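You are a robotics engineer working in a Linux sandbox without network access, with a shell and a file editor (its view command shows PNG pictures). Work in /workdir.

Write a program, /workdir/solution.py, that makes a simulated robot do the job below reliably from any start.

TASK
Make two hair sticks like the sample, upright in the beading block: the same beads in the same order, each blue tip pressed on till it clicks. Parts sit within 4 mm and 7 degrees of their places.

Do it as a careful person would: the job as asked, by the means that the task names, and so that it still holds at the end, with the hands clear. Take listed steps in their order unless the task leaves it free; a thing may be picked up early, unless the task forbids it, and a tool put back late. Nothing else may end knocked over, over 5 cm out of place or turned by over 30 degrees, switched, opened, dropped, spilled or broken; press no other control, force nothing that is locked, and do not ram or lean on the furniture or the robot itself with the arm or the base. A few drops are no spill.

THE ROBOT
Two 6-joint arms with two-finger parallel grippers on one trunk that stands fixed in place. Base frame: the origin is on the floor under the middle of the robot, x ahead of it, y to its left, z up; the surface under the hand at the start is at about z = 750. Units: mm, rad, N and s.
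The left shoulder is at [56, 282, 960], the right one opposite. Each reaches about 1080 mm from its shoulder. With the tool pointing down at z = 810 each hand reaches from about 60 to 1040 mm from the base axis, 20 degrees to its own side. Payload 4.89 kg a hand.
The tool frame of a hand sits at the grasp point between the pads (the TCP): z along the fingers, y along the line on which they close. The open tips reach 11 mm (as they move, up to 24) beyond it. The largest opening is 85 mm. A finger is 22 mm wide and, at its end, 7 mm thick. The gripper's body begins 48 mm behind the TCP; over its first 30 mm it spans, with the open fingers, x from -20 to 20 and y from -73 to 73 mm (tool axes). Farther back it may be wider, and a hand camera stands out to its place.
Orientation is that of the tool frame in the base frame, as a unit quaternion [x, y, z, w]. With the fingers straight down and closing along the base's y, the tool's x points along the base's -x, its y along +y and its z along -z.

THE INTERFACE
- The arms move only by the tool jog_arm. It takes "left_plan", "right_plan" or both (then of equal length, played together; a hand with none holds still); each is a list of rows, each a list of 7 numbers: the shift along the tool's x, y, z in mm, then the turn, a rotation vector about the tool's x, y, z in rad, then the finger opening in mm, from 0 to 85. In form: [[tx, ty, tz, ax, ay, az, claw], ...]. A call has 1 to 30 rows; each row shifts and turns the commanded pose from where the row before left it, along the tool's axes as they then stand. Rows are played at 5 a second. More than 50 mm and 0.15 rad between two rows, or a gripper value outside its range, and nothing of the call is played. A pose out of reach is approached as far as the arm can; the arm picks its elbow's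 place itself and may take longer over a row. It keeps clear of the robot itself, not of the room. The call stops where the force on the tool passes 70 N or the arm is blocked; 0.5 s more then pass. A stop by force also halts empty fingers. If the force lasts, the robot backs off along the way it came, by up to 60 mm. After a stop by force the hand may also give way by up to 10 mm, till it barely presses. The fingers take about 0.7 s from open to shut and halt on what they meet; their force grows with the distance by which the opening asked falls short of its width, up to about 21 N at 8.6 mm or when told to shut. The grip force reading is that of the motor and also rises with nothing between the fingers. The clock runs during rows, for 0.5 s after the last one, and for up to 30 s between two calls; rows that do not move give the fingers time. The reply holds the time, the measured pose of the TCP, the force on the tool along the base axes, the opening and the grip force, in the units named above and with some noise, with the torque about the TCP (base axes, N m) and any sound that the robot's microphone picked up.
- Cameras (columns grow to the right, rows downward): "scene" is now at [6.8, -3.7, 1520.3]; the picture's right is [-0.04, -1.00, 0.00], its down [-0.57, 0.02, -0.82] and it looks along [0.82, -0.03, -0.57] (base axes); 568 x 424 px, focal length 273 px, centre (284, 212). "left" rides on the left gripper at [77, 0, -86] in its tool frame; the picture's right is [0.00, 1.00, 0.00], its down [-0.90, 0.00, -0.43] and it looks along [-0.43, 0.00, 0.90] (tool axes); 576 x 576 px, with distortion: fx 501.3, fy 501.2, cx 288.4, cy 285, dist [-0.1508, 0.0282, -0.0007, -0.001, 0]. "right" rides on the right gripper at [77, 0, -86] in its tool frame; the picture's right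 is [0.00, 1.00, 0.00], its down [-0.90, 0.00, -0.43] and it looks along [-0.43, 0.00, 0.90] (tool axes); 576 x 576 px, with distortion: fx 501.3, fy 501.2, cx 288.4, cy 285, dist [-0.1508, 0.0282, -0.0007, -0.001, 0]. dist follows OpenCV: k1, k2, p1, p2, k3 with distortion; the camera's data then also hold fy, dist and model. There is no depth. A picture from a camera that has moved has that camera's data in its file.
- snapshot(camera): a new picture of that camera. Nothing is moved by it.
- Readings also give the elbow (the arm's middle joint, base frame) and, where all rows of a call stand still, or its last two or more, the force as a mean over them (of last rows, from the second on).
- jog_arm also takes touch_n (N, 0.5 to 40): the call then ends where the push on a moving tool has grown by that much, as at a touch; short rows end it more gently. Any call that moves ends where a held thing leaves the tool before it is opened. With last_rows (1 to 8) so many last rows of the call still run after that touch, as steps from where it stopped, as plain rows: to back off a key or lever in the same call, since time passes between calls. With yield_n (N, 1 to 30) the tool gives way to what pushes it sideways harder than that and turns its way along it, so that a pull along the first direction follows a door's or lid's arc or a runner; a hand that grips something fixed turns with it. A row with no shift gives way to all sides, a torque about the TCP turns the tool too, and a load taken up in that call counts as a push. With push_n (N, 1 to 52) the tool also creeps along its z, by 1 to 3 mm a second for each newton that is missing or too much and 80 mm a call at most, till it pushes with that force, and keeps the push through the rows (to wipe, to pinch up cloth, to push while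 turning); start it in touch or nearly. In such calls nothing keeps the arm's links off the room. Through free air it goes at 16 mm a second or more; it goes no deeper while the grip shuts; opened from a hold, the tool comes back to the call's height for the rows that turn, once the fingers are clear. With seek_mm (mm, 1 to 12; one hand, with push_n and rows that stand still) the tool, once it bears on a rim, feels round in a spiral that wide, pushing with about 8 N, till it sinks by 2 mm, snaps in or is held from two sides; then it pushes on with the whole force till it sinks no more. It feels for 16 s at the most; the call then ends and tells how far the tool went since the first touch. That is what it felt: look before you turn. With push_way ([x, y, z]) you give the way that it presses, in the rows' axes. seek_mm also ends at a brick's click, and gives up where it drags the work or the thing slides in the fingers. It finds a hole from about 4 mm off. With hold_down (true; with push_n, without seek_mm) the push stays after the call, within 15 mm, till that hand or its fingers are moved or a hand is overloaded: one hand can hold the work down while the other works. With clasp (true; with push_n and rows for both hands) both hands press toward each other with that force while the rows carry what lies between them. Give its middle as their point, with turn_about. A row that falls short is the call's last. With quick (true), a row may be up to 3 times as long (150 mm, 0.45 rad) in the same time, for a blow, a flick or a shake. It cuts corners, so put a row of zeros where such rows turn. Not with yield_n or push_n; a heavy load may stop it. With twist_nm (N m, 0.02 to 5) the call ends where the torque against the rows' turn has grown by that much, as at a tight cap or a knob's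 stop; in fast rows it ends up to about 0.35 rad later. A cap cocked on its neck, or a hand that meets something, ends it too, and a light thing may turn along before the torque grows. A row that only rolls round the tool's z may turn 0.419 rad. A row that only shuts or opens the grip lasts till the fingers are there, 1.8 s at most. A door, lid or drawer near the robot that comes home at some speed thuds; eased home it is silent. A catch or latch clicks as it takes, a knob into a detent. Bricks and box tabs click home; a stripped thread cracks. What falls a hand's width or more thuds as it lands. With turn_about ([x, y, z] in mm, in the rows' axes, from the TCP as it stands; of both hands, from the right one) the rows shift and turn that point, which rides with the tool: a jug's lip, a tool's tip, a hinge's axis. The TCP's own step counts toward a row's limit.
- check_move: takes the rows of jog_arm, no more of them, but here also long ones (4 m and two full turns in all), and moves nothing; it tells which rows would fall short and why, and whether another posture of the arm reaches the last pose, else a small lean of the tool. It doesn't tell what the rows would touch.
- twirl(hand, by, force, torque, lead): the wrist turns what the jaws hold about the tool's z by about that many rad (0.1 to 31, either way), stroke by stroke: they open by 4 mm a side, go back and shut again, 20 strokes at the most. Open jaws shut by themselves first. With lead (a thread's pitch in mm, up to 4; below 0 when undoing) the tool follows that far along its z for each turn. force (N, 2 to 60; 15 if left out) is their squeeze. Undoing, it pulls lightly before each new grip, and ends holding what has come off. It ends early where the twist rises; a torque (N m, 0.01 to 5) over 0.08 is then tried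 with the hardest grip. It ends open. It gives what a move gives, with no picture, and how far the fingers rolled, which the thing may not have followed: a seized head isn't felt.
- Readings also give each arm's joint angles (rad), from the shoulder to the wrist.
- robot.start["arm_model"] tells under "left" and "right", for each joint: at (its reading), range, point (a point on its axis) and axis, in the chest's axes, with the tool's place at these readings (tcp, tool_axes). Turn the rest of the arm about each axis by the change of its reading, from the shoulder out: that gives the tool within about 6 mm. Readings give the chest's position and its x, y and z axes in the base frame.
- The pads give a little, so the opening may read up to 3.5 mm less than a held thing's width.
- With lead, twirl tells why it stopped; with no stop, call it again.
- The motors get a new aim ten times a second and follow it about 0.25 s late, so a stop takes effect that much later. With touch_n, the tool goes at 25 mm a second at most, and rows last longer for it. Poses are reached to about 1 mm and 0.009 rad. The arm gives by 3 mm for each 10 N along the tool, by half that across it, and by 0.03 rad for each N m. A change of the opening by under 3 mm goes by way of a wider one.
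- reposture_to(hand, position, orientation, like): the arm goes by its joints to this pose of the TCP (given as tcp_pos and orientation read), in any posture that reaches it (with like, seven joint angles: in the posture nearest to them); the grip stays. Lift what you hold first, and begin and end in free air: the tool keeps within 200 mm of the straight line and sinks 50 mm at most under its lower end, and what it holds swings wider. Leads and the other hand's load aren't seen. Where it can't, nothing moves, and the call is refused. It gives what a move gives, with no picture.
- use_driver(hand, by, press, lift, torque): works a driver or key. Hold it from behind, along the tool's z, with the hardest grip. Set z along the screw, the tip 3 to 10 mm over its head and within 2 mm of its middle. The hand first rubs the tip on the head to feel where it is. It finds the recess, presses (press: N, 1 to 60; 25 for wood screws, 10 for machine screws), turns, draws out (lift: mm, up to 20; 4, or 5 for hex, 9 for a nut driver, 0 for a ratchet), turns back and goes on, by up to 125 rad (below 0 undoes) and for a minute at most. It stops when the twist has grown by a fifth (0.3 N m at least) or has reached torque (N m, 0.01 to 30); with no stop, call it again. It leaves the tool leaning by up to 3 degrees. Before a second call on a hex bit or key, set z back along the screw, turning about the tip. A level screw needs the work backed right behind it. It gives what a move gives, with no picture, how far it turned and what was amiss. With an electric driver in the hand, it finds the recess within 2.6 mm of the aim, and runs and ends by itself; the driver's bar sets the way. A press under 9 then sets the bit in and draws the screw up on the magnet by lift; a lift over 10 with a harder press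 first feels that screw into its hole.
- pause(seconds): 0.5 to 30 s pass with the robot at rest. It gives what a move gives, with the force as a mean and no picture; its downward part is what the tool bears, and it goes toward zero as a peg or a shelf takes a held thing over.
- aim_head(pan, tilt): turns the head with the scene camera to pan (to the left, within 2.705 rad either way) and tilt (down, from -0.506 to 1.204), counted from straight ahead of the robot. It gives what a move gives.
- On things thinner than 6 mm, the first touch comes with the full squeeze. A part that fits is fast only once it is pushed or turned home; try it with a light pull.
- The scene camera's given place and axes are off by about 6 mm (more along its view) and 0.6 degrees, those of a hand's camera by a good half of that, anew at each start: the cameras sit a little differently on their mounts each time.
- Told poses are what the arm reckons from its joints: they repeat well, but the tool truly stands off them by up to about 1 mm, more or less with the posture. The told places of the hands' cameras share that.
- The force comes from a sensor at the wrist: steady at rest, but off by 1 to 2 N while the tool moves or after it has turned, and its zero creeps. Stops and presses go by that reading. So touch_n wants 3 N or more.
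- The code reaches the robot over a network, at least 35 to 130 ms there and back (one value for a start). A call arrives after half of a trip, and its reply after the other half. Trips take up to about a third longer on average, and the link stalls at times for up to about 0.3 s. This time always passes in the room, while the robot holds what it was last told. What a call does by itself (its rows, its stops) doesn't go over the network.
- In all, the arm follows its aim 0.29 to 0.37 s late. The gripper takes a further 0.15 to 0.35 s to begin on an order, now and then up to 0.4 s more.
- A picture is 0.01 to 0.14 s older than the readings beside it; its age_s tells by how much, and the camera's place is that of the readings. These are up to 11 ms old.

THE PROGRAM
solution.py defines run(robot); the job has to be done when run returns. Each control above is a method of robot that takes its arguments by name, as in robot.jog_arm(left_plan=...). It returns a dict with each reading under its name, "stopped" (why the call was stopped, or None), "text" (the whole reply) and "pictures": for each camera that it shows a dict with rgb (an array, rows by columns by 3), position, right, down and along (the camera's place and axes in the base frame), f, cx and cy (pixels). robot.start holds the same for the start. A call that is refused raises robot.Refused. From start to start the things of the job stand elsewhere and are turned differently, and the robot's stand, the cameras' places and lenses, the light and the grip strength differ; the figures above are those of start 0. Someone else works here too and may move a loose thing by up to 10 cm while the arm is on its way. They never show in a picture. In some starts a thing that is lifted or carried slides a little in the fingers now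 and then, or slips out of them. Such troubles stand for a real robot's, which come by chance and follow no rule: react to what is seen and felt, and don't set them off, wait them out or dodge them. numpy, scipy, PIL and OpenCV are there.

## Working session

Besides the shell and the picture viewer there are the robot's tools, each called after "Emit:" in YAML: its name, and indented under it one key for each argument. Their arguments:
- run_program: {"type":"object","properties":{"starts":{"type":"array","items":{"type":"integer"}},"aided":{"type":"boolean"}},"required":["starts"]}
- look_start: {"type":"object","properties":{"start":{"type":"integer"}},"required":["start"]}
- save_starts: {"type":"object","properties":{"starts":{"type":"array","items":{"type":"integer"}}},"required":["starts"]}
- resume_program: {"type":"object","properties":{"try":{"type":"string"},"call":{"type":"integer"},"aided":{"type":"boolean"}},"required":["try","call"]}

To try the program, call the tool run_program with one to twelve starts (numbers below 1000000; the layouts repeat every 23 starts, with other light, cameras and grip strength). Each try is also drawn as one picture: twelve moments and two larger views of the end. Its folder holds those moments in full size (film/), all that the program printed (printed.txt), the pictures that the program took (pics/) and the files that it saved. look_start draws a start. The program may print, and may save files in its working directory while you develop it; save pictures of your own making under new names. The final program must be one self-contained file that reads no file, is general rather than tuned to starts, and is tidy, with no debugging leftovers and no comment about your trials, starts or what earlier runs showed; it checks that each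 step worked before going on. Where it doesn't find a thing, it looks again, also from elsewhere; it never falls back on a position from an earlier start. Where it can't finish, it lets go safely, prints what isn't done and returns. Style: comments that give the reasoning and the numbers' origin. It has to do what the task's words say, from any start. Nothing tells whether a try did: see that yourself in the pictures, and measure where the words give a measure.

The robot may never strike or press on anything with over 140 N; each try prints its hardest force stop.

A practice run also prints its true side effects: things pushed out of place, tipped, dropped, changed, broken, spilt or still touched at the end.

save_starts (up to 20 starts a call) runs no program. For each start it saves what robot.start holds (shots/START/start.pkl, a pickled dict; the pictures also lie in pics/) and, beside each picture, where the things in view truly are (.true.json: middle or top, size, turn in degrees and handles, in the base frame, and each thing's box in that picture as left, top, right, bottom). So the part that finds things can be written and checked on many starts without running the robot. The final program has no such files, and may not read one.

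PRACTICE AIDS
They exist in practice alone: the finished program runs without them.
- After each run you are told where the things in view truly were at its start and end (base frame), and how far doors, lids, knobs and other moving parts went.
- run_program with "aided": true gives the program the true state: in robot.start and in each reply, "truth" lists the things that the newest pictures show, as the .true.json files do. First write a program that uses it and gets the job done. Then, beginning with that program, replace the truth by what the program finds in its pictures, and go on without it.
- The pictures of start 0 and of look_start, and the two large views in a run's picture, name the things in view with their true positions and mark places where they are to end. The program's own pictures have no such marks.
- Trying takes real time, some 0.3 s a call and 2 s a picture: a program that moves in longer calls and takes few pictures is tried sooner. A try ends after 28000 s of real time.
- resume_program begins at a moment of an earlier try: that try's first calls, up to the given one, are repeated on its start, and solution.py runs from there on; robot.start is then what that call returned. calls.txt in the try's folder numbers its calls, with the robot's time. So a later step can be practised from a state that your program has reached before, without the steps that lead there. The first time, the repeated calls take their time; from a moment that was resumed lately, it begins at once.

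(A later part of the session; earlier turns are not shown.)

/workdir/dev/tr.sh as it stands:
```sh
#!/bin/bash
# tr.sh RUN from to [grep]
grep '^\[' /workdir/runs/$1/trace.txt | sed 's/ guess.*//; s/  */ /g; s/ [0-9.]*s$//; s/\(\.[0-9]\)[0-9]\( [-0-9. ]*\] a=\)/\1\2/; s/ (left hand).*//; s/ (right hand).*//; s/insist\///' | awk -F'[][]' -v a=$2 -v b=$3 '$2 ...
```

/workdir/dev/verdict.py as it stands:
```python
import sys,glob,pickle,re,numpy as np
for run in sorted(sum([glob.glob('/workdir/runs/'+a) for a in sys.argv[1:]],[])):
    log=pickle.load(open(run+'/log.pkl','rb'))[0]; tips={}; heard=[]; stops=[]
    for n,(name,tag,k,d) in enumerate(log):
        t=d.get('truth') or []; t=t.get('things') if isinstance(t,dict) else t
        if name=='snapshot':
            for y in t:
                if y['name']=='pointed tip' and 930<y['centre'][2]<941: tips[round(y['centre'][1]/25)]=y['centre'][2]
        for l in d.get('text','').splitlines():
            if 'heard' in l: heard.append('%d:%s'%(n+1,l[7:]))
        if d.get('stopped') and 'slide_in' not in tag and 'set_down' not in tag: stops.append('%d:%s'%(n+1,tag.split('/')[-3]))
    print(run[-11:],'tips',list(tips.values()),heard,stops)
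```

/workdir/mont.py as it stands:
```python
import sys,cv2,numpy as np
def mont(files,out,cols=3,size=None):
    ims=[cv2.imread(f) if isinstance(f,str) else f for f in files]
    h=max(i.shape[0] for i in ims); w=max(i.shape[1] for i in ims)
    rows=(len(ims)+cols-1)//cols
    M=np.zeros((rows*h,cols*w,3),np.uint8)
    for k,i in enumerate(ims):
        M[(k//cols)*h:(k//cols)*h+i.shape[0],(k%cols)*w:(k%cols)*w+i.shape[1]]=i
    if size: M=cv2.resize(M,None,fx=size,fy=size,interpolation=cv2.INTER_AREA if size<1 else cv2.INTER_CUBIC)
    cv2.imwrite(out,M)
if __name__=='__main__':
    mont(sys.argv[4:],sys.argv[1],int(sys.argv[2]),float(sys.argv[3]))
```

```bash
cd /workdir; cat src/a_head.py src/b_hand.py src/f_terrain.py src/h_plan.py
```

```text
"""Make two beaded hair sticks like the sample, upright in the beading block.

1. Find the block, and calibrate each hand camera on the block's two holes.
2. Photograph the table: loose parts, the sample's order of beads, what stands about.
3. Stand the sticks in the holes, thread the beads, press the tips on till they snap.
4. Check both sticks against the sample.

The pins lie at the edge of the arms' reach, so the tool nearly always leans.
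Every grasp is chosen together with the pose in which the thing is put in
place. One arm works while the other waits at its side.

Units are mm, rad and N, in the base frame unless said otherwise. A pose is a
position and a 3 x 3 matrix whose columns are the tool's axes.
"""
import copy
import itertools
from dataclasses import dataclass, field, replace
from functools import cached_property

import cv2
import numpy as np
from scipy.optimize import least_squares
from scipy.spatial import KDTree
from scipy.spatial.transform import Rotation

UP = np.array([0.0, 0.0, 1.0])
DEG = np.pi / 180

# ---------------------------------------------------------------------------
# The things' sizes, measured in close pictures. Their places are always seen.
# ---------------------------------------------------------------------------
TABLE_Z = 750.0
BOARD_Z = TABLE_Z + 8
BLOCK_Z = BOARD_Z + 52
HOLE_PITCH = 80.0
HOLE_DEPTH = 44.0
HOLE_RIMS = [(7.0, 0.0), (4.6, 3.0)]  # radius and depth of the countersink's two edges

# Along a stick, from its wooden point to the end of its brass pin.
COLLAR_END = 110.0
STICK_LENGTH = 169.0
STACK_Z = BLOCK_Z - HOLE_DEPTH + COLLAR_END  # where a standing stick's first bead rests
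PIN_Z = BLOCK_Z - HOLE_DEPTH + STICK_LENGTH


class Setback(Exception):
    """A step did not work out. The caller may look again and retry."""


class Missing(Setback):
    """A part is nowhere to be found, so retrying is of no use."""


# ---------------------------------------------------------------------------
# Geometry. Most functions take single vectors as well as stacks of them.
# ---------------------------------------------------------------------------
def norm(v):
    return np.linalg.norm(v, axis=-1)


def unit(v):
    v = np.asarray(v, float)
    return v / np.maximum(norm(v), 1e-9)[..., None]


def dot(a, b):
    return (a * b).sum(-1)


def across(v, axis):
    """The unit vector nearest to v that is square to a unit axis."""
    return unit(v - dot(v, axis)[..., None] * axis)


def heading(angle):
    return np.stack([np.cos(angle), np.sin(angle), np.zeros_like(angle)], -1)


def at_height(point, z):
    return np.array([point[0], point[1], z], float)


def turn(rotvec):
    return Rotation.from_rotvec(rotvec).as_matrix()


def rotvec(matrix):
    return Rotation.from_matrix(matrix).as_rotvec()


def tool_axes(closing, lean):
    """Tool axes with the fingers closing along `closing`.

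    At lean 0 the fingers point as far down as they can. A positive lean brings
    the camera above the fingers, a negative one under the hand.
    """
    down = across(-UP, closing)
    lean = np.asarray(lean)[..., None]
    z = np.cos(lean) * down + np.sin(lean) * np.cross(closing, down)
    y = np.broadcast_to(closing, z.shape)
    return np.stack([np.cross(y, z), y, z], -1)


def grid(*values):
    """All combinations of the values, as one flat array for each argument."""
    return [m.ravel() for m in np.meshgrid(*values, indexing="ij")]


# ---------------------------------------------------------------------------
# The hand's shape, in the tool frame
# ---------------------------------------------------------------------------
OPEN = 85.0
SLACK = 12.0  # how much wider than a part the fingers open round it
PAD_HALF_WIDTH = 11.0
CAMERA_PLACE = np.array([77.0, 0.0, -86.0])
CAMERA_AXES = unit([[0, 1, 0], [-0.902, 0, -0.431], [-0.431, 0, 0.902]])  # right, down, along


def finger_reach(gap):
    """How far the fingers end beyond the TCP: 11 open, 24 shut, on a 57.5 mm link."""
    return np.sqrt(57.5 ** 2 - (gap / 2 - 5.7) ** 2) - 33.0


def hand_boxes(gap):
    """Boxes (x, y and z range) round the fingertips, and round the rest of the hand."""
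    end, inner = finger_reach(gap), gap / 2

    def pair(half_width, thickness, start, stop):
        return [((-half_width, half_width), (side * inner, side * (inner + thickness)),
                 (end - start, end - stop)) for side in (1, -1)]

    tips = pair(PAD_HALF_WIDTH, 7.5, 38, 0) + pair(8, 14, 38, 5)  # pads, their backing
    wide = 62 + 0.14 * gap  # across the knuckles
    rest = pair(20, 16, 62, 37)  # inner links
    rest += pair(14, min(37, wide - inner), 52, 40) + pair(14, min(46, wide - inner), 68, 52)  # outer links
    rest += [((-14, 14), (-wide, wide), (-80, end - 68)),  # knuckles
             ((-20, 20), (-44, 44), (-80, end - 62)),  # palm
             ((-55, 42), (-44, 44), (-150, -80)),  # motor housing
             ((40, 98), (-16, 16), (-125, -80)),  # camera on its bracket
             ((-48, 48), (-48, 48), (-290, -150))]  # last wrist link
    return tips, rest


def box_points(boxes, spacing):
    """Points on the faces of boxes."""
    clouds = []
    for box in boxes:
        points = np.stack(grid(*[np.linspace(a, b, int(abs(b - a) / spacing) + 2) for a, b in box]), -1)
        clouds.append(points[np.isclose(points[:, :, None], box).any((1, 2))])
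    return np.concatenate(clouds)


def hand_points(*gaps, fingertips=True):
    """Points all over the hand, with the fingers at each of some gaps."""
    boxes = [hand_boxes(gap) for gap in gaps]
    clouds = [box_points(rest, 16) for _, rest in boxes] + [box_points(tips, 10) for tips, _ in boxes if fingertips]
    return np.unique(np.concatenate(clouds), axis=0)


def placed(points, position, axes):
    """Tool-frame points in the base frame, for one pose or a stack of poses."""
    return position[..., None, :] + points @ np.swapaxes(axes, -1, -2)


# ---------------------------------------------------------------------------
# What the arms must keep clear of
# ---------------------------------------------------------------------------
def widen(heights, radius):
    return cv2.dilate(heights, cv2.getStructuringElement(cv2.MORPH_ELLIPSE, (2 * radius + 1,) * 2))


class Terrain:
    """The height of everything within the arms' reach, on a 1 mm grid.

    With heights alone, the way straight up from a free pose is always free.
    """
    CORNER = np.array([200.0, -800.0])
    SHAPE = (1100, 1600)

    def __init__(self, heights):
        self.heights = np.broadcast_to(heights, self.SHAPE).astype(np.float32, order="C")
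        self.widened = {}

    def add(self, corners, top, radius=0.0):
        """Raise the ground to `top` within `radius` of the convex hull of some points."""
        mask = np.zeros(self.SHAPE, np.uint8)
        cells = np.round(np.atleast_2d(corners)[:, :2] - self.CORNER)[:, ::-1].astype(np.int32)
        hull = cv2.convexHull(np.ascontiguousarray(cells))
        cv2.fillConvexPoly(mask, hull, 1)
        if radius:
            cv2.polylines(mask, [np.repeat(hull, 2, 0)], True, 1, int(round(2 * radius)))
        self.heights = np.maximum(self.heights, mask * np.float32(top))
        self.widened.clear()

    def scatter(self, points, radius):
        """Raise the ground to each of many points, `radius` round it."""
        spots = np.zeros(self.SHAPE, np.float32)
        np.maximum.at(spots, self.cells(points), points[:, 2])
        self.heights = np.maximum(self.heights, widen(spots, radius))
        self.widened.clear()

    def cells(self, points):
        index = np.clip(np.rint(points[..., :2] - self.CORNER).astype(int), 0, np.array(self.SHAPE) - 1)
        return index[..., 0], index[..., 1]

    def headroom(self, points, margin):
        """How far points lie above all that is within `margin` of them sideways."""
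        if margin not in self.widened:
            self.widened[margin] = widen(self.heights, margin)
        return points[..., 2] - self.widened[margin][self.cells(points)]

    def hides(self, points, cameras, beyond, margin):
        """Whether the sight of points is barred, by something more than `beyond` mm from them."""
        rays = cameras - points
        steps = np.arange(beyond, norm(rays).max(initial=beyond + 1), 4.0)[:, None]
        return self.headroom(points[..., None, :] + unit(rays)[..., None, :] * steps, margin).min(-1) < 0


def relief(views, ground, top):
    """Points on whatever stands on the ground, by matching pictures taken side by side.

    Each picture is laid flat on the table. A point above the table then lies
    differently in each, by a shift and a scale that tell its height. It counts where
    that height fits far better than the bare ground does, and its neighbours agree.
    """
    middle = np.mean([view.on_plane(view.middle, TABLE_Z) for view in views], 0)
    cell = 2 / views[0].scale(middle)
    beneath = TABLE_Z * (1 - np.linspace(0.15, 1, 12) ** 2)  # past the table's edge, down to the floor
    levels = np.r_[TABLE_Z, BOARD_Z, beneath, np.arange(TABLE_Z - 2 * cell, top, 2 * cell)]
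    corner = middle - (160 * cell, 160 * cell, 0)
    on_table = corner + cell * np.stack([*np.meshgrid(range(320), range(320)), np.zeros((320, 320))], -1)
    # Local contrast on a log scale does not depend on the exposure. Hidden pixels are NaN.
    flats = [np.where(view.shows(on_table)[..., None],
                      np.log((view.colours(on_table, 1) + 20) / (view.colours(on_table, 5) + 20)), np.nan)
             for view in views]
    patch = np.ones((3, 3), np.uint8)
    clouds = []
    for view, own in zip(views, flats):
        slope = (view.place - on_table) / (view.place[2] - TABLE_Z)
        costs = np.zeros((len(levels), 320, 320), np.float32)
        for (k, z), (other, theirs) in itertools.product(enumerate(levels), zip(views, flats)):
            if other is not view:
                t, u = ((z - TABLE_Z) / (v.place[2] - TABLE_Z) for v in (view, other))
                shift = (t * (view.place - corner) - u * (other.place - corner))[:2] / cell
                moved = cv2.warpAffine(theirs, np.c_[(1 - t) * np.eye(2), shift] / (1 - u), (320, 320),
                                       flags=cv2.INTER_LINEAR | cv2.WARP_INVERSE_MAP, borderValue=np.nan)
                costs[k] += blur(cv2.transform(abs(moved - own), np.ones((1, 3)) / 3), 1.5) / (len(views) - 1)
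        bare = np.min([cost + (ground.headroom(on_table + (z - TABLE_Z) * slope, 1) > 0.5)
                       for z, cost in zip(levels, costs) if z <= BOARD_Z], 0)
        costs = np.nan_to_num(costs, nan=1.0)
        height = levels[costs.argmin(0)]
        wanted = np.maximum(0.55 * bare - 0.003, 0.85 * bare - 0.016)  # glossy things never match fully
        sure = cv2.erode((costs.min(0) < wanted).astype(np.uint8), patch) > 0
        sure &= cv2.morphologyEx(height, cv2.MORPH_GRADIENT, patch) < 5 * cell
        clouds.append((on_table + (height - TABLE_Z)[..., None] * slope)[sure])
    confirmed = [cloud[KDTree(np.concatenate(clouds[:n] + clouds[n + 1:])).query(cloud)[0] < 2.5 * cell]
                 for n, cloud in enumerate(clouds)]
    points = np.concatenate(confirmed)
    room = ground.headroom(points, 4 if cell < 1.2 else 10)  # matching fattens all edges
    on_block = points[:, 2] - ground.headroom(points, 14) > BLOCK_Z - 1  # its streaky grain matches badly
    return points[np.where(on_block, points[:, 2] > BLOCK_Z + 25, room > 3 * cell)]


# ---------------------------------------------------------------------------
# Choosing how to hold a thing, and how to put it in place
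# ---------------------------------------------------------------------------
@dataclass
class Station:
    """A hole of the block, with what stands in it."""
    hole: np.ndarray
    built: list = field(default_factory=list)  # kinds, from the stick up
    name: str = ""
    in_doubt: bool = False  # the next part was brought here, and may or may not be in place

    @property
    def beads(self):
        return [kind for kind in self.built if kind in BEADS]

    @property
    def mouth(self):
        """Where the next thing's lower end begins to go in or on."""
        return at_height(self.hole, PIN_Z if self.built else BLOCK_Z)

    @property
    def depth(self):
        """How far down it goes from there."""
        return PIN_Z - STACK_Z - sum(kind.length for kind in self.beads) if self.built else HOLE_DEPTH


@dataclass
class Grasp:
    arm: Arm
    position: np.ndarray
    axes: np.ndarray
    opening: float
    width: float
    held: Part  # in the tool frame
    final: bool  # whether the part can go in place as it is then held
    cost: float  # under 2 for a roomy grasp, over 4 for one that is not final

    LIFT = 36.0

    @property
    def above(self):
        return self.position + self.LIFT * across(UP, self.axes[:, 1])


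@dataclass
class Delivery:
    axes: np.ndarray
    lookouts: np.ndarray  # two tool positions from which the mouth is seen past the fingers
    depth: float  # how far the hand can follow the thing down


def in_tool(part, position, axes):
    return Part(part.kind, (part.centre - position) @ axes, part.axis @ axes)


def righted(axes, held):
    """The tool axes nearest to the given ones that bring a held part upright."""
    axis = axes @ held.axis
    return turn(unit(np.cross(axis, UP)) * np.arccos(np.clip(axis[..., 2:], -1, 1))) @ axes


def over(mouth, axes, held):
    """The tool's position with the held part's lower end at a mouth."""
    return mouth - axes @ held.at(-held.kind.length / 2)


def plan_delivery(arm, terrain, station, held):
    """From which side to bring a held part to a station; None if it cannot be done."""
    if abs(held.axis[1]) > 0.5:  # held by its ends
        return None
    lean = np.arctan2(held.axis[0], -held.axis[2])
    closing = heading(np.arange(0, 360, 6) * DEG)
    axes = righted(tool_axes(closing, np.full(len(closing), lean)), held)
    start = over(station.mouth, axes, held)
    # The flatter the hand lies, the farther it must draw back to have the mouth in the picture, clear of the fingers.
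    back = 20 + 150 * max(-lean - 46 * DEG, 0) if held.kind is STICK else 36 + 75 * max(lean - 38 * DEG, 0)
    behind = start + 14 * UP - back * across(axes[..., 2], UP)
    lookouts = np.stack([behind + 30 * closing, behind - 30 * closing], 1)
    hand = hand_points(2 * held.kind.radius, 2 * held.kind.radius + SLACK)
    good = np.all([arm.can_stand(terrain, position, axes, hand, 8)
                   for position in (lookouts[:, 0], lookouts[:, 1], start + 14 * UP, start)], 0)
    depths = np.linspace(0, station.depth + 3, 9)
    free = np.cumprod([arm.can_stand(terrain, start - depth * UP, axes, hand, 8) for depth in depths[1:]], 0)
    depth = depths[free.sum(0)]
    cost = arm.effort(start + 14 * UP, axes) - depth / 25
    cost[~good | (depth < min(station.depth, 40 if held.kind is STICK else 16))] = np.inf
    best = np.argmin(cost)
    return Delivery(axes[best], lookouts[best], depth[best]) if cost[best] < np.inf else None


def grips(part):
    """Tool axes for gripping a part, and the lean at which each then holds it upright (NaN: by its ends)."""
    round_it = circle(np.zeros(3), part.axis, 1.0, 48)[:-1]
    if abs(part.axis[2]) < 0.99:  # the two level directions must be among them
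        level = unit(np.cross(part.axis, UP))
        round_it = turn(np.outer(np.arange(0, 360, 7.5) * DEG, part.axis)) @ level
    closing = np.concatenate([round_it] + [[part.axis, -part.axis]] * (part.kind is not STICK))
    which, lean = grid(np.flatnonzero(abs(closing[:, 2]) < np.sin(32 * DEG)), np.arange(-46, 55, 4) * DEG)
    axes = tool_axes(closing[which], lean)
    axis = part.axis @ axes
    if part.kind in BEADS:  # either end may be on top
        axis *= np.where(axis[:, 2:] > 0, -1, 1)
    return axes, axis, np.where(abs(axis[:, 1]) > 0.5, np.nan, np.arctan2(axis[:, 0], -axis[:, 2]))


def plan_grasp(arms, terrain, part, station, station_terrain):
    """The best way to take a part, or None. If need be it is one that only serves to set it down anew."""
    variants = [(part, part.kind.grip)]
    if part.kind is STICK:  # by the shaft or the pin
        variants += [(part, height) for height in (0, 40, -25, 60, -50)]
    else:  # a little askew; the pads will square it up
        askew = unit(circle(part.axis, part.axis, np.tan(10 * DEG), 6)[1:])
        variants += [(replace(part, axis=axis), part.kind.grip) for axis in askew]
    for variant, height in variants:
        if grasp := best_grasp(arms, terrain, variant, height, station, station_terrain):
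            return grasp
    return None


def best_grasp(arms, terrain, part, height, station, station_terrain):
    """The best grasp of a part at a height above its centre, or None."""
    kind, spot = part.kind, part.at(height)
    axes, held_axes, upright_lean = grips(part)
    by_ends = np.isnan(upright_lean)
    widths = np.where(by_ends, kind.length, 2 * np.interp(height, *kind.profile.T))
    # A stick goes in with the camera under the hand, where it sees the point. At 38 degrees
    # the other way the camera looks right down a bead's bore, and measures its place best.
    ideal, least, most = np.array((-46, -58, -40) if kind is STICK else (38, 20, 66)) * DEG
    final = (upright_lean > least) & (upright_lean < most) & (height == kind.grip)
    base_cost = (np.where(final, 5 * (upright_lean - ideal) ** 2, 4.0) + 1.5 * by_ends + 3 * abs(axes[:, 2, 1])
                 + ~final * (1 + axes[:, 2, 2]))
    base_cost += sum(1.5 * (abs(axes[..., 1] @ closing) > np.cos(20 * DEG)) for closing in part.tried)

    # A leaning pad reaches down to a low part with one corner only. Take as much of the pad as there is room for.
    cost, positions, openings = np.full(len(axes), np.inf), np.zeros((len(axes), 3)), np.zeros(len(axes))
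    in_reach = np.any([arm.posture(spot - 30 * axes[..., 2], axes).stretch < STRETCH_LIMIT + 15 for arm in arms], 0)
    clearances = ((SLACK, 8, 0), (SLACK, 3, 0.3), (8, 2, 0.8), (5, 1, 1.6))
    for width, (slack, margin, tightness) in itertools.product(set(widths), clearances):
        some = np.flatnonzero((widths == width) & in_reach)
        tips = np.concatenate([box_points(hand_boxes(width + gap)[0], 3) for gap in (0, slack)])
        offsets = placed(tips, np.zeros(3), axes[some]).astype(np.float32)
        for inset, corner in itertools.product((6, 4.5, 3.5, 2.8, 2.2), (0, 0.5, 1)):
            on_pad = np.zeros((len(some), 3)) + (0, 0, finger_reach(width) - inset)
            on_pad[:, 0] = -np.sign(axes[some, 2, 0]) * corner * (PAD_HALF_WIDTH - inset - 0.5)
            tool = np.where(by_ends[some, None], part.centre, spot) - dot(axes[some], on_pad[:, None])
            price = base_cost[some] + tightness + 8 / inset ** 2 + 0.1 * corner
            better = price < cost[some]
            for stride in (23, 1):  # a few points rule out most
                room = terrain.headroom(offsets[better, ::stride] + tool[better, None], margin)
                better[better] = room.min(1) > 0.7
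            for table, value in ((cost, price), (positions, tool), (openings, np.full(len(some), width + slack))):
                table[some[better]] = value[better]

    options, above = [], positions + Grasp.LIFT * across(UP, axes[..., 1])
    for arm, opening, (margin, tightness) in itertools.product(arms, set(openings) - {0}, ((6, 0), (2, 1.5))):
        some = np.flatnonzero(openings == opening)
        some = some[arm.can_stand(terrain, positions[some], axes[some], hand_points(opening, fingertips=False), margin)]
        some = some[arm.can_stand(terrain, above[some], axes[some], hand_points(opening), margin)]
        prices = (cost[some] + tightness + arm.effort(positions[some], axes[some]) + 0.3 * arm.parked
                  + 0.5 * terrain.hides(spot, above[some] + axes[some] @ CAMERA_PLACE, 10, 5))
        options += [(price + extra, arm, k, extra == 0 and final[k])
                    for price, k in zip(prices, some) for extra in (0, 4)]

    deliverable = {}
    for price, arm, k, direct in sorted(options, key=lambda option: option[0]):
        held = replace(in_tool(part, positions[k], axes[k]), axis=held_axes[k])
        key = arm, np.round(upright_lean[k] / (2 * DEG))
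        if direct and key not in deliverable:
            deliverable[key] = plan_delivery(arm, station_terrain, station, held) is not None
        if not direct or deliverable[key]:
            return Grasp(arm, positions[k], axes[k], openings[k], widths[k], held, direct, price)
    return None


def plan_set_down(arm, terrain, spots):
    """A pose that leaves the held part at one of some free spots, well placed for the next grip."""
    held = arm.held
    facing, lean = grid(np.arange(0, 360, 10) * DEG, np.arange(-46, 47, 2) * DEG)
    axes = tool_axes(heading(facing), lean)
    axis = axes @ held.axis
    tilt = np.arccos(np.clip(abs(axis[:, 2]) if held.kind in BEADS else axis[:, 2], -1, 1)) / DEG
    centre_height = held.kind.extent(axis, -UP)
    fingers = placed(box_points(hand_boxes(arm.gap)[0], 40) - held.centre, np.zeros(3), axes)
    drop = np.maximum(1 - fingers[..., 2].min(1) - centre_height, 0)
    for spot in spots:
        # Standing is best. A lying thing is gripped from its upper end, so that end should face the arm.
        lying = 2.5 + abs(tilt - 90) / 5 - axis @ across(arm.shoulder - spot, UP)
        positions = spot + (centre_height + drop)[:, None] * UP - axes @ held.centre
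        cost = (lying if held.kind is STICK else np.minimum(lying, tilt / 6)) + drop / 1.5 + arm.effort(positions, axes)
        good = (arm.can_stand(terrain, positions, axes, hand_points(arm.gap + SLACK, fingertips=False), 4)
                & arm.can_stand(terrain, positions + Grasp.LIFT * UP, axes, arm.bulk, 4)
                & (terrain.headroom(placed(held.surface[::5], positions, axes), 8).min(1) > -0.5)
                & (cost < cost.min() + 1.2))
        if good.any():
            best = np.flatnonzero(good)[np.argmin(cost[good])]
            return positions[best], axes[best]
    raise Setback(f"there is no free spot for the {held.kind.name}")
```

```bash
cd /workdir; W=230 dev/tr.sh 020_start158 80 330 | head -120
```

```text
[80] survey None 
[87] fit_upright_tip blue tip c=[931.9 150.38 938.17] a=[0. 0. 1.] cl=2.44 cr=0.92
[93] fit_upright_tip blue tip c=[931.7 149.81 936.55] a=[0. 0. 1.] cl=2.57 cr=0.73
[93] read_stick (blue tip c=[931.7 149.81 936.55] a=[0. 0. 1.] cl=2.57 cr=0.73; (red bead; white bead; green bead; yellow bead))
[93] PRINT The sample, from the collar up: red bead, white bead, green bead, yellow bead
[93] plan_grasp right p=[959.16 -60.52 784.54] z=[-0.01 0.77 -0.64] y=[ 1. -0.01 -0.03] open=25.91794871794872 final=True held=[-5.14 -0. 19.32] [ 0.75 -0. -0.67]
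[100] examine blue tip c=[958.7 -49.37 767.5 ] a=[0. 0. 1.] cl=1.96 cr=0.84
[100] plan_grasp right p=[951.32 -49.23 785.85] z=[ 0.62 -0.01 -0.79] y=[-0.02 -1. 0. ] open=25.91794871794872 final=True held=[-5.46 -0. 19.02] [ 0.62 0. -0.79]
[104] refind blue tip c=[958.2 -49.5 767.5 ] a=[0. 0. 1.] cl=2.20 cr=0.75
[107] pick gap=14.0 held=[-5.83 -0. 19.06]
[109] fit_held blue tip c=[-5.9 0.21 18.65] a=[ 0.62 -0. -0.79] cl=2.22 cr=0.00
[110] fit_held blue tip c=[-5.9 0.13 18.66] a=[ 0.62 -0. -0.79] cl=2.20 cr=0.00
[113] STOPPED make_sticks/bring_forward/set_down/line/play stopped in row 8
[115] set_down None
[115] plan_grasp None
[123] examine blue tip c=[958.5 78.14 767.5 ] a=[0. 0. 1.] cl=1.77 cr=0.76
[123] plan_grasp left p=[953.79 74.62 786.31] z=[ 0.45 0.33 -0.83] y=[ 0.59 -0.8 0. ] open=25.91794871794872 final=True held=[-5.6 -0. 18.91] [ 0.56 0. -0.83]
[126] refind blue tip c=[957.4 75.16 767.5 ] a=[0. 0. 1.] cl=0.42 cr=0.00
[126] PRINT Trying again: the blue tip is no longer where it was.
[126] plan_grasp left p=[865.34 121.29 784.51] z=[ 0.51 -0.58 -0.64] y=[-0.8 -0.59 -0.1 ] open=36.0 final=True held=[-8.3 0. 21.95] [ 0.82 0. -0.57]
[133] examine white bead c=[874. 112.3 763. ] a=[0. 0. 1.] cl=2.55 cr=0.54
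[133] plan_grasp left p=[868.46 116.76 784.57] z=[ 0.48 -0.38 -0.79] y=[-0.62 -0.78 0. ] open=36.0 final=True held=[-7.7 0. 21.35] [ 0.62 0. -0.79]
[137] refind white bead c=[874.1 112.8 763. ] a=[0. 0. 1.] cl=2.96 cr=0.51
[140] STOPPED make_sticks/bring_forward/pick/take_hold/take_hold/set_claw/settle/play stopped in row 2
[142] PRINT Trying again: the fingers closed to 0.0 mm, which is not the white bead.
[142] plan_grasp None
[155] examine None
[155] plan_grasp left p=[868.46 116.76 784.57] z=[ 0.48 -0.38 -0.79] y=[-0.62 -0.78 0. ] open=36.0 final=True held=[-7.7 0. 21.35] [ 0.62 0. -0.79]
[161] examine None
[161] plan_grasp None
[167] examine blue tip c=[929.6 83.01 767.5 ] a=[0. 0. 1.] cl=1.91 cr=0.53
[167] plan_grasp left p=[928.81 82.53 787.99] z=[ 0.33 0.18 -0.93] y=[ 0.48 -0.88 0. ] open=21.91794871794872 final=True held=[-6.76 -0. 19.37] [ 0.37 0. -0.93]
[171] refind blue tip c=[929.1 82.3 767.5 ] a=[0. 0. 1.] cl=1.73 cr=0.46
[174] pick gap=14.0 held=[-7.16 0. 18.89]
[176] fit_held blue tip c=[-7.2 -0.35 18.82] a=[ 0.38 -0.01 -0.92] cl=2.22 cr=0.00
[177] fit_held blue tip c=[-7.3 -0.36 18.85] a=[ 0.38 -0. -0.92] cl=2.10 cr=0.00
[179] STOPPED make_sticks/bring_forward/set_down/line/play stopped in row 9
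[179] set_down SETBACK the blue tip has slipped out of the fingers
[179] PRINT Trying again: the blue tip has slipped out of the fingers.
[187] plan_grasp None
[193] examine white bead c=[900.1 98.78 763. ] a=[0. 0. 1.] cl=2.82 cr=0.82
[193] plan_grasp left p=[901.51 101.81 784.56] z=[ 0.07 0.16 -0.98] y=[-0.92 0.4 0. ] open=36.0 final=False held=[ 7. 0. 20.65] [-0.17 0. -0.98]
[200] pick gap=22.0 held=[ 6.73 -0. 20.54]
[202] fit_held white bead c=[ 6.7 -0.31 20.3 ] a=[-0.15 -0.02 -0.99] cl=3.22 cr=0.00
[203] fit_held white bead c=[ 6.7 -0.31 20.3 ] a=[-0.15 -0.02 -0.99] cl=3.33 cr=0.00
[207] STOPPED make_sticks/bring_forward/set_down/line/play stopped in row 8
[209] set_down None
[216] examine stick c=[791.3 1.15 772.88] a=[-0. -1. -0.] cl=1.98 cr=0.45
[216] plan_grasp right p=[788.58 -26.25 793.5 ] z=[ 0.1 0.62 -0.78] y=[ 0.99 -0. 0.13] open=25.6 final=True held=[ 8.79 -0. 33.26] [-0.79 -0. -0.61]
[221] refind stick c=[792.2 0.47 772.88] a=[-0. -1. -0.] cl=1.62 cr=0.33
[224] pick gap=13.6 held=[ 9.05 0. 32.61]
[226] fit_held stick c=[ 8.9 0.51 32.31] a=[-0.8 -0.01 -0.61] cl=1.75 cr=0.00
[230] sight_mouth [876.62 -41.58 810. ]
[230] fit_held stick c=[ 8.9 0.44 32.32] a=[-0.8 -0.01 -0.61] cl=1.74 cr=0.00
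[233] fit_held stick c=[ 8.9 0.44 32.26] a=[-0.79 -0.01 -0.61] cl=1.73 cr=0.00
[233] line_up ([876.62 -41.58 810. ]; 47.00)
[234] lower 12.47 F=[-0.3 -0.3 -0.1] stopped=None
[235] lower 42.67 F=[ 0.5 -0.1 0.5] stopped=None
[235] slide_in True
[245] fit_pin (pin c=[877.3 -37.51 931.32] a=[0.02 0.02 1. ] cl=1.56 cr=0.00; collar c=[877.1 -38.54 868.96] a=[0.02 0.02 1. ] cl=1.25 cr=0.00)
[245] has_arrived True
[251] examine stick c=[744.7 0.46 773.99] a=[ 0. -1. 0.] cl=1.84 cr=0.38
[251] plan_grasp right p=[744.82 -31.91 787.73] z=[-0. 0.67 -0.74] y=[ 1. 0. -0.] open=25.6 final=True held=[14.86 -0. 31.87] [-0.74 -0. -0.67]
[254] refind stick c=[744.8 0.55 773.99] a=[ 0. -1. 0.] cl=2.01 cr=0.67
[257] pick gap=13.3 held=[15.09 0. 32.19]
[259] fit_held stick c=[15.2 0.23 32.98] a=[-0.74 0.01 -0.68] cl=1.81 cr=0.00
[263] sight_mouth [876.67 39.33 810. ]
[263] fit_held stick c=[15.5 0.22 32.53] a=[-0.73 0.01 -0.68] cl=1.44 cr=0.00
[266] fit_held stick c=[15.9 0.12 32.23] a=[-0.73 0. -0.69] cl=1.70 cr=0.00
[269] fit_held stick c=[15.7 0.22 32.35] a=[-0.73 0. -0.68] cl=1.62 cr=0.00
[269] line_up ([876.67 39.33 810. ]; 47.00)
[270] lower 11.46 F=[-0.1 -0.5 0.3] stopped=None
[271] lower 41.76 F=[-0.7 0.2 0.6] stopped=None
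[271] slide_in True
[281] fit_pin (pin c=[878.6 39.61 931.26] a=[ 0.03 -0. 1. ] cl=1.50 cr=0.00; collar c=[877.97 39.77 869.39] a=[ 0.03 -0. 1. ] cl=1.64 cr=0.00)
[281] has_arrived True
[287] examine red bead c=[ 763.5 -280.63 757. ] a=[0. 0. 1.] cl=2.26 cr=0.82
[287] plan_grasp right p=[ 765.55 -283.29 777.46] z=[-0.26 0.35 -0.9 ] y=[0.8 0.59 0. ] open=32.0 final=True held=[-6. 0. 19.84] [ 0.44 0. -0.9 ]
[290] refind red bead c=[ 763.4 -280.63 757. ] a=[0. 0. 1.] cl=3.06 cr=0.84
[295] PRINT Trying again: the fingers closed to 4.9 mm, which is not the red bead.
[302] examine red bead c=[793.0 194.93 765. ] a=[0. 0. 1.] cl=2.32 cr=0.91
[302] plan_grasp left p=[790.79 197.31 785.46] z=[ 0.3 -0.32 -0.9 ] y=[-0.72 -0.69 0. ] open=32.0 final=True held=[-6. -0. 19.84] [ 0.44 0. -0.9 ]
[305] refind red bead c=[792.9 194.75 765. ] a=[0. 0. 1.] cl=2.78 cr=0.91
[308] pick gap=19.6 held=[-6.26 -0. 19.64]
[310] fit_held red bead c=[-7.0 -0.33 20.56] a=[ 0.47 -0.01 -0.88] cl=4.32 cr=0.00
[314] fit_pin (pin c=[876.4 -36.6 929.75] a=[0.01 0.03 1. ] cl=1.70 cr=0.00; collar c=[875.71 -37.83 867.19] a=[0.01 0.03 1. ] cl=2.15 cr=0.00)
[314] sight_mouth [876.46 -36.49 933.75]
[314] fit_held red bead c=[-6.7 -0.4 20.33] a=[ 0.45 0. -0.89] cl=4.25 cr=0.00
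[317] fit_held red bead c=[-7.2 -0.4 20.8 ] a=[ 0.46 0.01 -0.89] cl=4.09 cr=0.00
[317] line_up ([876.46 -36.49 933.75]; 62.00)
[318] lower 10.89 F=[-0.7 0.1 0.4] stopped=None
[319] lower 57.89 F=[ 0.7 -0.2 -0.4] stopped=None
[319] slide_in True
[329] fit_pin (pin c=[876.1 -38.02 930.39] a=[0.01 0.02 1. ] cl=2.47 cr=0.00; red bead c=[875.92 -38.5 882.41] a=[0.01 0.02 1. ] cl=2.80 cr=0.00)
[329] has_arrived True
```

```bash
cd /workdir; sed -n 1,30p runs/020_start158/trace.txt | cut -c1-200; python3 dev/verdict.py '020_*'
```

```text
[16] solve_mount ([-1.5  -0.08 -0.76 -0.    0.    0.  ]; [[874.46 -39.82 809.38]
 [874.89  40.17 809.38]]; 0.08)  0.1s
[30] solve_mount ([ 0.43  1.85 -4.12  0.    0.    0.  ]; [[876.16 -40.33 810.36]
 [876.04  39.66 810.36]]; 0.13)  0.1s
[80] survey None 
   white bead c=[ 673.74 -690.53  761.34] a=[ 0.69 -0.44  0.57] cl=0.89 cr=0.16
   red bead c=[ 763.82 -280.71  757.51] a=[0.07 0.02 1.  ] cl=3.33 cr=0.85
   white bead c=[ 989.11 -233.04  761.26] a=[ 0.27 -0.87  0.42] cl=2.53 cr=0.86
   blue tip c=[ 854.43 -446.24  758.32] a=[-0.05 -0.61 -0.79] cl=1.92 cr=0.28
   blue tip c=[ 850.14 -463.58  758.81] a=[-0.46  0.22 -0.86] cl=1.78 cr=0.19
   red bead c=[1011.32  194.56  760.17] a=[0.26 0.57 0.77] cl=1.65 cr=0.27
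   white bead c=[1018.66  221.92  761.7 ] a=[0.78 0.56 0.28] cl=1.18 cr=0.37
   blue tip c=[958.87 -49.02 768.19] a=[-0.13  0.04  0.99] cl=2.73 cr=0.72
   blue tip c=[960.07  77.83 768.01] a=[-0.04 -0.09  1.  ] cl=2.53 cr=0.81
   stick c=[792.07   0.56 773.47] a=[ 0. -1.  0.] cl=1.66 cr=0.35
   white bead c=[749.69 128.32 763.92] a=[0.02 0.1  0.99] cl=3.94 cr=0.83
   green bead c=[ 681.52 -176.51  757.71] a=[0.03 0.02 1.  ] cl=2.96 cr=0.77
   stick c=[745.18   0.38 771.98] a=[ 0.   -1.   -0.01] cl=1.58 cr=0.28
   red bead c=[793.08 194.5  765.44] a=[0.06 0.01 1.  ] cl=3.32 cr=0.79
   white bead c=[873.76 113.23 764.14] a=[-0.02 -0.13  0.99] cl=3.24 cr=0.63
   green bead c=[816.98 138.95 766.38] a=[0.03 0.14 0.99] cl=2.91 cr=0.62
   yellow bead c=[721.42 246.41 756.29] a=[0.05 0.03 1.  ] cl=3.93 cr=0.53
   white bead c=[1168.06   47.4   760.82] a=[0.46 0.71 0.54] cl=1.93 cr=0.54
   yellow bead c=[ 863.98 -126.53  764.29] a=[ 0.03 -0.04  1.  ] cl=4.11 cr=0.84
   yellow bead c=[1133.94 -233.22  757.91] a=[-0.34  0.3   0.89] cl=1.95 cr=0.27 43.6s
[87] fit_upright_tip blue tip c=[931.93 150.38 938.17] a=[0. 0. 1.] cl=2.44 cr=0.92  0.4s
[93] fit_upright_tip blue tip c=[931.73 149.81 936.55] a=[0. 0. 1.] cl=2.57 cr=0.73  0.7s
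[93] read_stick (blue tip c=[931.73 149.81 936.55] a=[0. 0. 1.] cl=2.57 cr=0.73; (red bead; white bead; green bead; yellow bead))  0.7s
[93] PRINT The sample, from the collar up: red bead, white bead, green bead, yellow bead
[93] plan_grasp right p=[959.16 -60.52 784.54] z=[-0.01  0.77 -0.64] y=[ 1.   -0.01 -0.03] open=25.91794871794872 final=True held=[-5.14 -0.   19.32] [ 0.75 -0.   -0.67]  8.6s
20_start150 tips [] ['336:snap', '499:thud', '570:snap'] ['499:line_up']
20_start151 tips [] ['350:snap', '533:snap'] []
20_start152 tips [] ['364:snap', '549:snap'] []
20_start153 tips [] ['321:snap', '504:snap'] []
20_start154 tips [] ['345:snap', '530:snap'] []
20_start155 tips [] ['404:snap', '507:thud', '613:snap'] ['182:line_up', '507:line_up']
20_start156 tips [] ['318:snap', '502:snap'] []
20_start157 tips [] ['339:snap', '520:snap'] []
20_start158 tips [] ['462:snap', '655:snap'] ['140:set_claw']
20_start159 tips [] ['335:snap', '549:snap'] []
20_start160 tips [] ['337:snap', '520:snap'] []
20_start168 tips [] ['374:snap', '563:snap'] []
```

```bash
cd /workdir; python3 dev/show.py 020_start158 287 297; python3 dev/show.py 020_start158 124 143;  python3 dev/show.py 020_start158 170 181; W=230 dev/tr.sh 020_start158 330 700 'red bead' | grep -E 'examine|plan_grasp|refind' ; python3 dev/show.py 020_start158 pics 0.8 283 285 287 290
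```

```text
287 snap right
288 642 set_claw/settle r 2 [758.7, -273.8, 831.6] F [-2.1, -1.1, 2.6] gap 31.8  
289 644 take_hold/travel r 3 [765.1, -283.3, 813.5] F [-2.3, -0.6, 2.4] gap 31.8  
290 snap right
291 647 take_hold/line r 8 [765.5, -283.4, 782.5] F [-0.1, 0.1, -0.1] gap 31.8  
292 648 take_hold/line r 5 [765.6, -283.4, 779.1] F [-1.3, 0.3, 3.2] gap 32.5  
293 650 set_claw/settle r 2 [765.8, -283.0, 777.2] F [-0.3, -0.5, -0.5] gap 4.9  
294 652 set_claw/settle r 2 [765.8, -283.0, 777.2] F [-0.2, -0.4, -0.3] gap 31.8  
295 653 take_hold/line r 2 [765.3, -283.0, 813.9] F [-0.6, -0.2, -0.8] gap 31.8  
296 658 park/travel r 18 [460.6, -420.2, 1090.5] F [1.8, 0.2, -2.5] gap 31.8  
297 663 photograph/travel l 20 [744.6, 195.3, 851.5] F [-0.3, -1.3, 0.6] gap 85.0  
124 293 set_claw/settle l 2 [929.2, 66.5, 893.6] F [-0.1, 4.1, -3.2] gap 26.2  
125 295 take_hold/travel l 9 [954.6, 74.8, 822.4] F [-0.4, 3.6, -3.1] gap 26.2  
126 snap left
127 300 photograph/travel l 6 [844.6, 41.5, 893.6] F [-0.6, 3.6, -3.2] gap 26.2  
128 302 set_claw/settle l 2 [844.7, 41.5, 893.3] F [-0.8, 3.5, -4.0] gap 85.0  
129 snap left
130 304 photograph/travel l 5 [797.0, 124.3, 893.3] F [-0.7, 3.4, -3.4] gap 85.0  
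131 snap left
132 306 photograph/travel l 5 [891.9, 124.0, 894.1] F [-0.7, 3.6, -4.1] gap 85.0  
133 snap left
134 315 set_claw/settle l 2 [891.8, 124.0, 894.2] F [-0.9, 4.0, -3.8] gap 36.4  
135 322 take_hold/travel l 30 [812.7, 143.6, 879.1] F [-2.0, -0.3, 0.2] gap 36.4  
136 328 take_hold/travel l 26 [868.4, 116.7, 821.5] F [-1.2, -4.4, 3.4] gap 36.4  
137 snap left
138 330 take_hold/line l 8 [868.7, 116.8, 790.6] F [0.7, -0.2, 0.1] gap 36.4  
139 332 take_hold/line l 5 [868.8, 116.7, 784.9] F [-0.2, 0.3, 0.4] gap 36.4  
140 334 set_claw/settle l 2 [868.7, 116.7, 784.6] F [-0.1, -1.0, 0.2] gap 0.0 stopped in row 2 (left hand): the held thing left the tool; the commanded pose is now the measured one ['stopped in row 2 (left hand): the held thing left the tool; the commanded pose is now the measured one']
141 335 set_claw/settle l 2 [868.7, 116.7, 784.5] F [0.2, -0.3, 0.0] gap 36.0  
142 337 take_hold/line l 2 [869.0, 117.6, 820.2] F [0.5, -0.5, -0.5] gap 36.0  
143 346 photograph/travel l 17 [857.9, 173.0, 942.5] F [-0.2, 0.3, -0.4] gap 36.0  
170 402 take_hold/travel l 29 [928.6, 82.4, 824.2] F [0.4, 8.0, -7.3] gap 21.7  
171 snap left
172 405 take_hold/line l 8 [928.6, 82.5, 793.2] F [0.1, 0.3, 0.1] gap 21.7  
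173 406 take_hold/line l 5 [928.5, 82.5, 787.7] F [-0.2, -0.1, 0.4] gap 21.7  
174 408 set_claw/settle l 2 [928.5, 82.5, 787.7] F [0.0, -0.3, 0.3] gap 14.0  
175 410 pick/line l 4 [928.6, 82.2, 823.5] F [0.3, -0.2, -0.2] gap 14.0  
176 snap left
177 snap left
178 414 set_down/travel l 15 [741.0, 185.2, 823.8] F [0.1, -0.3, 0.3] gap 14.0  
179 417 set_down/line l 9 [741.2, 185.0, 800.8] F [-0.3, -0.1, 2.0] gap 0.0 stopped in row 9 (left hand): the force on the tool changed by as much as was asked; the commanded pose now lies on the row's line, as far along as the tool got ["stopped in row 9 (left hand): the force on the tool changed by as much as was asked; the commanded pose now lies on the row's line, as far along as the tool got"]
180 418 set_claw/settle l 2 [741.2, 185.1, 800.8] F [-0.1, -0.3, -0.2] gap 11.9  
181 422 photograph/travel l 13 [667.6, 84.9, 984.6] F [1.5, -0.3, 0.0] gap 11.9  
[498] examine red bead c=[ 796.1 -300.17 760.01] a=[ 0.9 -0.12 0.43] cl=2.86 cr=0.74
[502] refind red bead c=[ 795.3 -299.86 760.01] a=[ 0.9 -0.12 0.43] cl=2.88 cr=0.98
```

View /tmp/m.png

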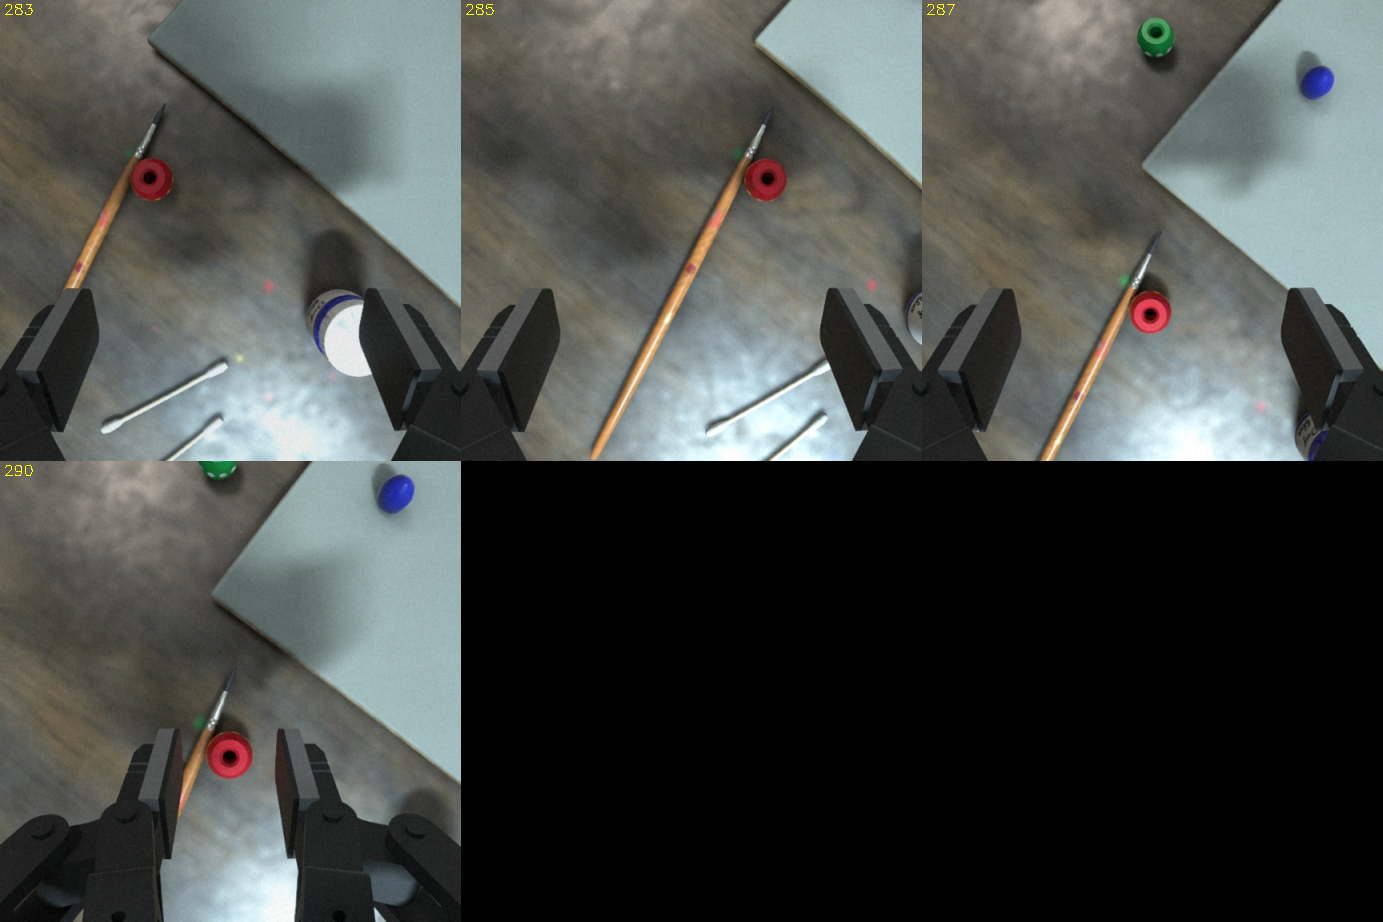

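```bash
cd /workdir; cat dev/state.py dev/tmap.py dev/replay.py; ls /tmp/st_*
```

```text
# state.py RUN N : replay to call N and store the bench in /tmp/st_RUN_N.pkl ; load(run,n) gives it back with the current lib
import sys,pickle,os
sys.path.insert(0,'/workdir/dev'); sys.path.insert(0,'/workdir')
def load(run,n):
    import lib
    return pickle.load(open(f'/tmp/st_{run}_{n}.pkl','rb'))
if __name__=='__main__':
    from replay import replay
    M,fr=replay('/workdir/runs/'+sys.argv[1],int(sys.argv[2])); b=fr['run'].get('bench') or fr['insist']['bench']
    for a in b.arms: a.robot=None; a.reply=None
    pickle.dump(b,open(f'/tmp/st_{sys.argv[1]}_{sys.argv[2]}.pkl','wb'))
import sys,numpy as np,cv2
sys.path.insert(0,'/workdir')
from mont import mont
def tmap(h,c,R=110,z=2,gain=3,pts=None):
    i,j=int(c[0]-200),int(c[1]+800)
    w=h[i-R:i+R,j-R:j+R][::-1,::-1]
    im=cv2.applyColorMap(np.clip((w-748)*gain,0,255).astype(np.uint8),cv2.COLORMAP_TURBO); im=cv2.resize(im,None,fx=z,fy=z,interpolation=0)
    cv2.circle(im,(z*R,z*R),z*9,(255,255,255))
    for p in ([] if pts is None else pts): cv2.circle(im,(int(z*(R-(p[1]-c[1]))),int(z*(R-(p[0]-c[0])))),1,(255,255,255))
    return im
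# replays a recorded run offline up to a call; returns the program's module and the live frames
import sys,pickle,json,glob,os,cv2,types,re,numpy as np
np.set_printoptions(precision=2,suppress=True,linewidth=200)
class Stop(BaseException): pass
def pictures(run):
    return sorted((f for f in glob.glob(f'{run}/pics/*.png') if not os.path.basename(f).startswith('000_')),key=lambda f:int(os.path.basename(f).split('_')[0]))
def picture(f):
    j=json.load(open(f[:-4]+'.json')); j['rgb']=cv2.imread(f)[:,:,::-1]; return j
def replay(run,upto):
    log,start=pickle.load(open(f'{run}/log.pkl','rb'))[:2]; files=iter(pictures(run))
    src=open(f'{run}/solution.py').read().replace('except BaseException:','except Exception:'); os.chdir('/tmp')
    M=types.ModuleType('lib'); sys.modules['lib']=M; exec(compile(src,f'{run}/solution.py','exec'),M.__dict__)
    out={}
    class R:
        Refused=type('Refused',(Exception,),{}); n=0
        def __getattr__(s,name):
            def g(**k):
                if s.n>=min(upto,len(log)):
                    fr=sys._getframe(1)
                    while fr: out.setdefault(fr.f_code.co_name,dict(fr.f_locals)); fr=fr.f_back
                    raise Stop
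                e=log[s.n]; s.n+=1; assert e[0]==name,(s.n,e[0],name); d=dict(e[3])
                if name=='snapshot': d['pictures']={k['camera']:{**picture(next(files)),**d.get('pictures',{}).get(k['camera'],{})}}
                return d
            return g
    r=R(); r.start=start
    try: M.run(r)
    except Stop: pass
    return M,out

def getview(S,run,n):
    """View of the snapshot at or before call n, with the mount found in that run."""
    log=pickle.load(open(run+'/log.pkl','rb')); extra=log[2] if len(log)>2 else None; log=log[0]
    snaps={k+1:f for k,f in zip([k for k,e in enumerate(log) if e[0]=='snapshot'],pictures(run))}
    n=max(k for k in snaps if k<=n); e=log[n-1]; h=e[2]['camera']; d=next(x[3] for x in log[:n][::-1] if x[0]!='snapshot' and h+'_plan' in x[2])
    if extra: m,b=extra[h]
    else:
        ms=re.findall(r'solve_mount \(\[([^\]]*)\]',open(run+'/trace.txt').read()); m=np.array(ms[h=='right'].split(),float); b=np.ones(3)
    v=S.View({**picture(snaps[n]),**e[3].get('pictures',{}).get(h,{})},types.SimpleNamespace(balance=b,mount=m,gap=d[h+'_finger_gap'],position=np.array(d[h+'_tcp_pos']),held=None))
    v.truth=e[3].get('truth'); return v
/tmp/st_015_start12_262.pkl
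/tmp/st_015_start20_402.pkl
/tmp/st_015_start5_119.pkl
/tmp/st_017_start93_212.pkl
/tmp/st_017_start98_117.pkl
/tmp/st_017_start99_602.pkl
/tmp/st_019_start145_460.pkl
/tmp/st_019_start145_86.pkl
```

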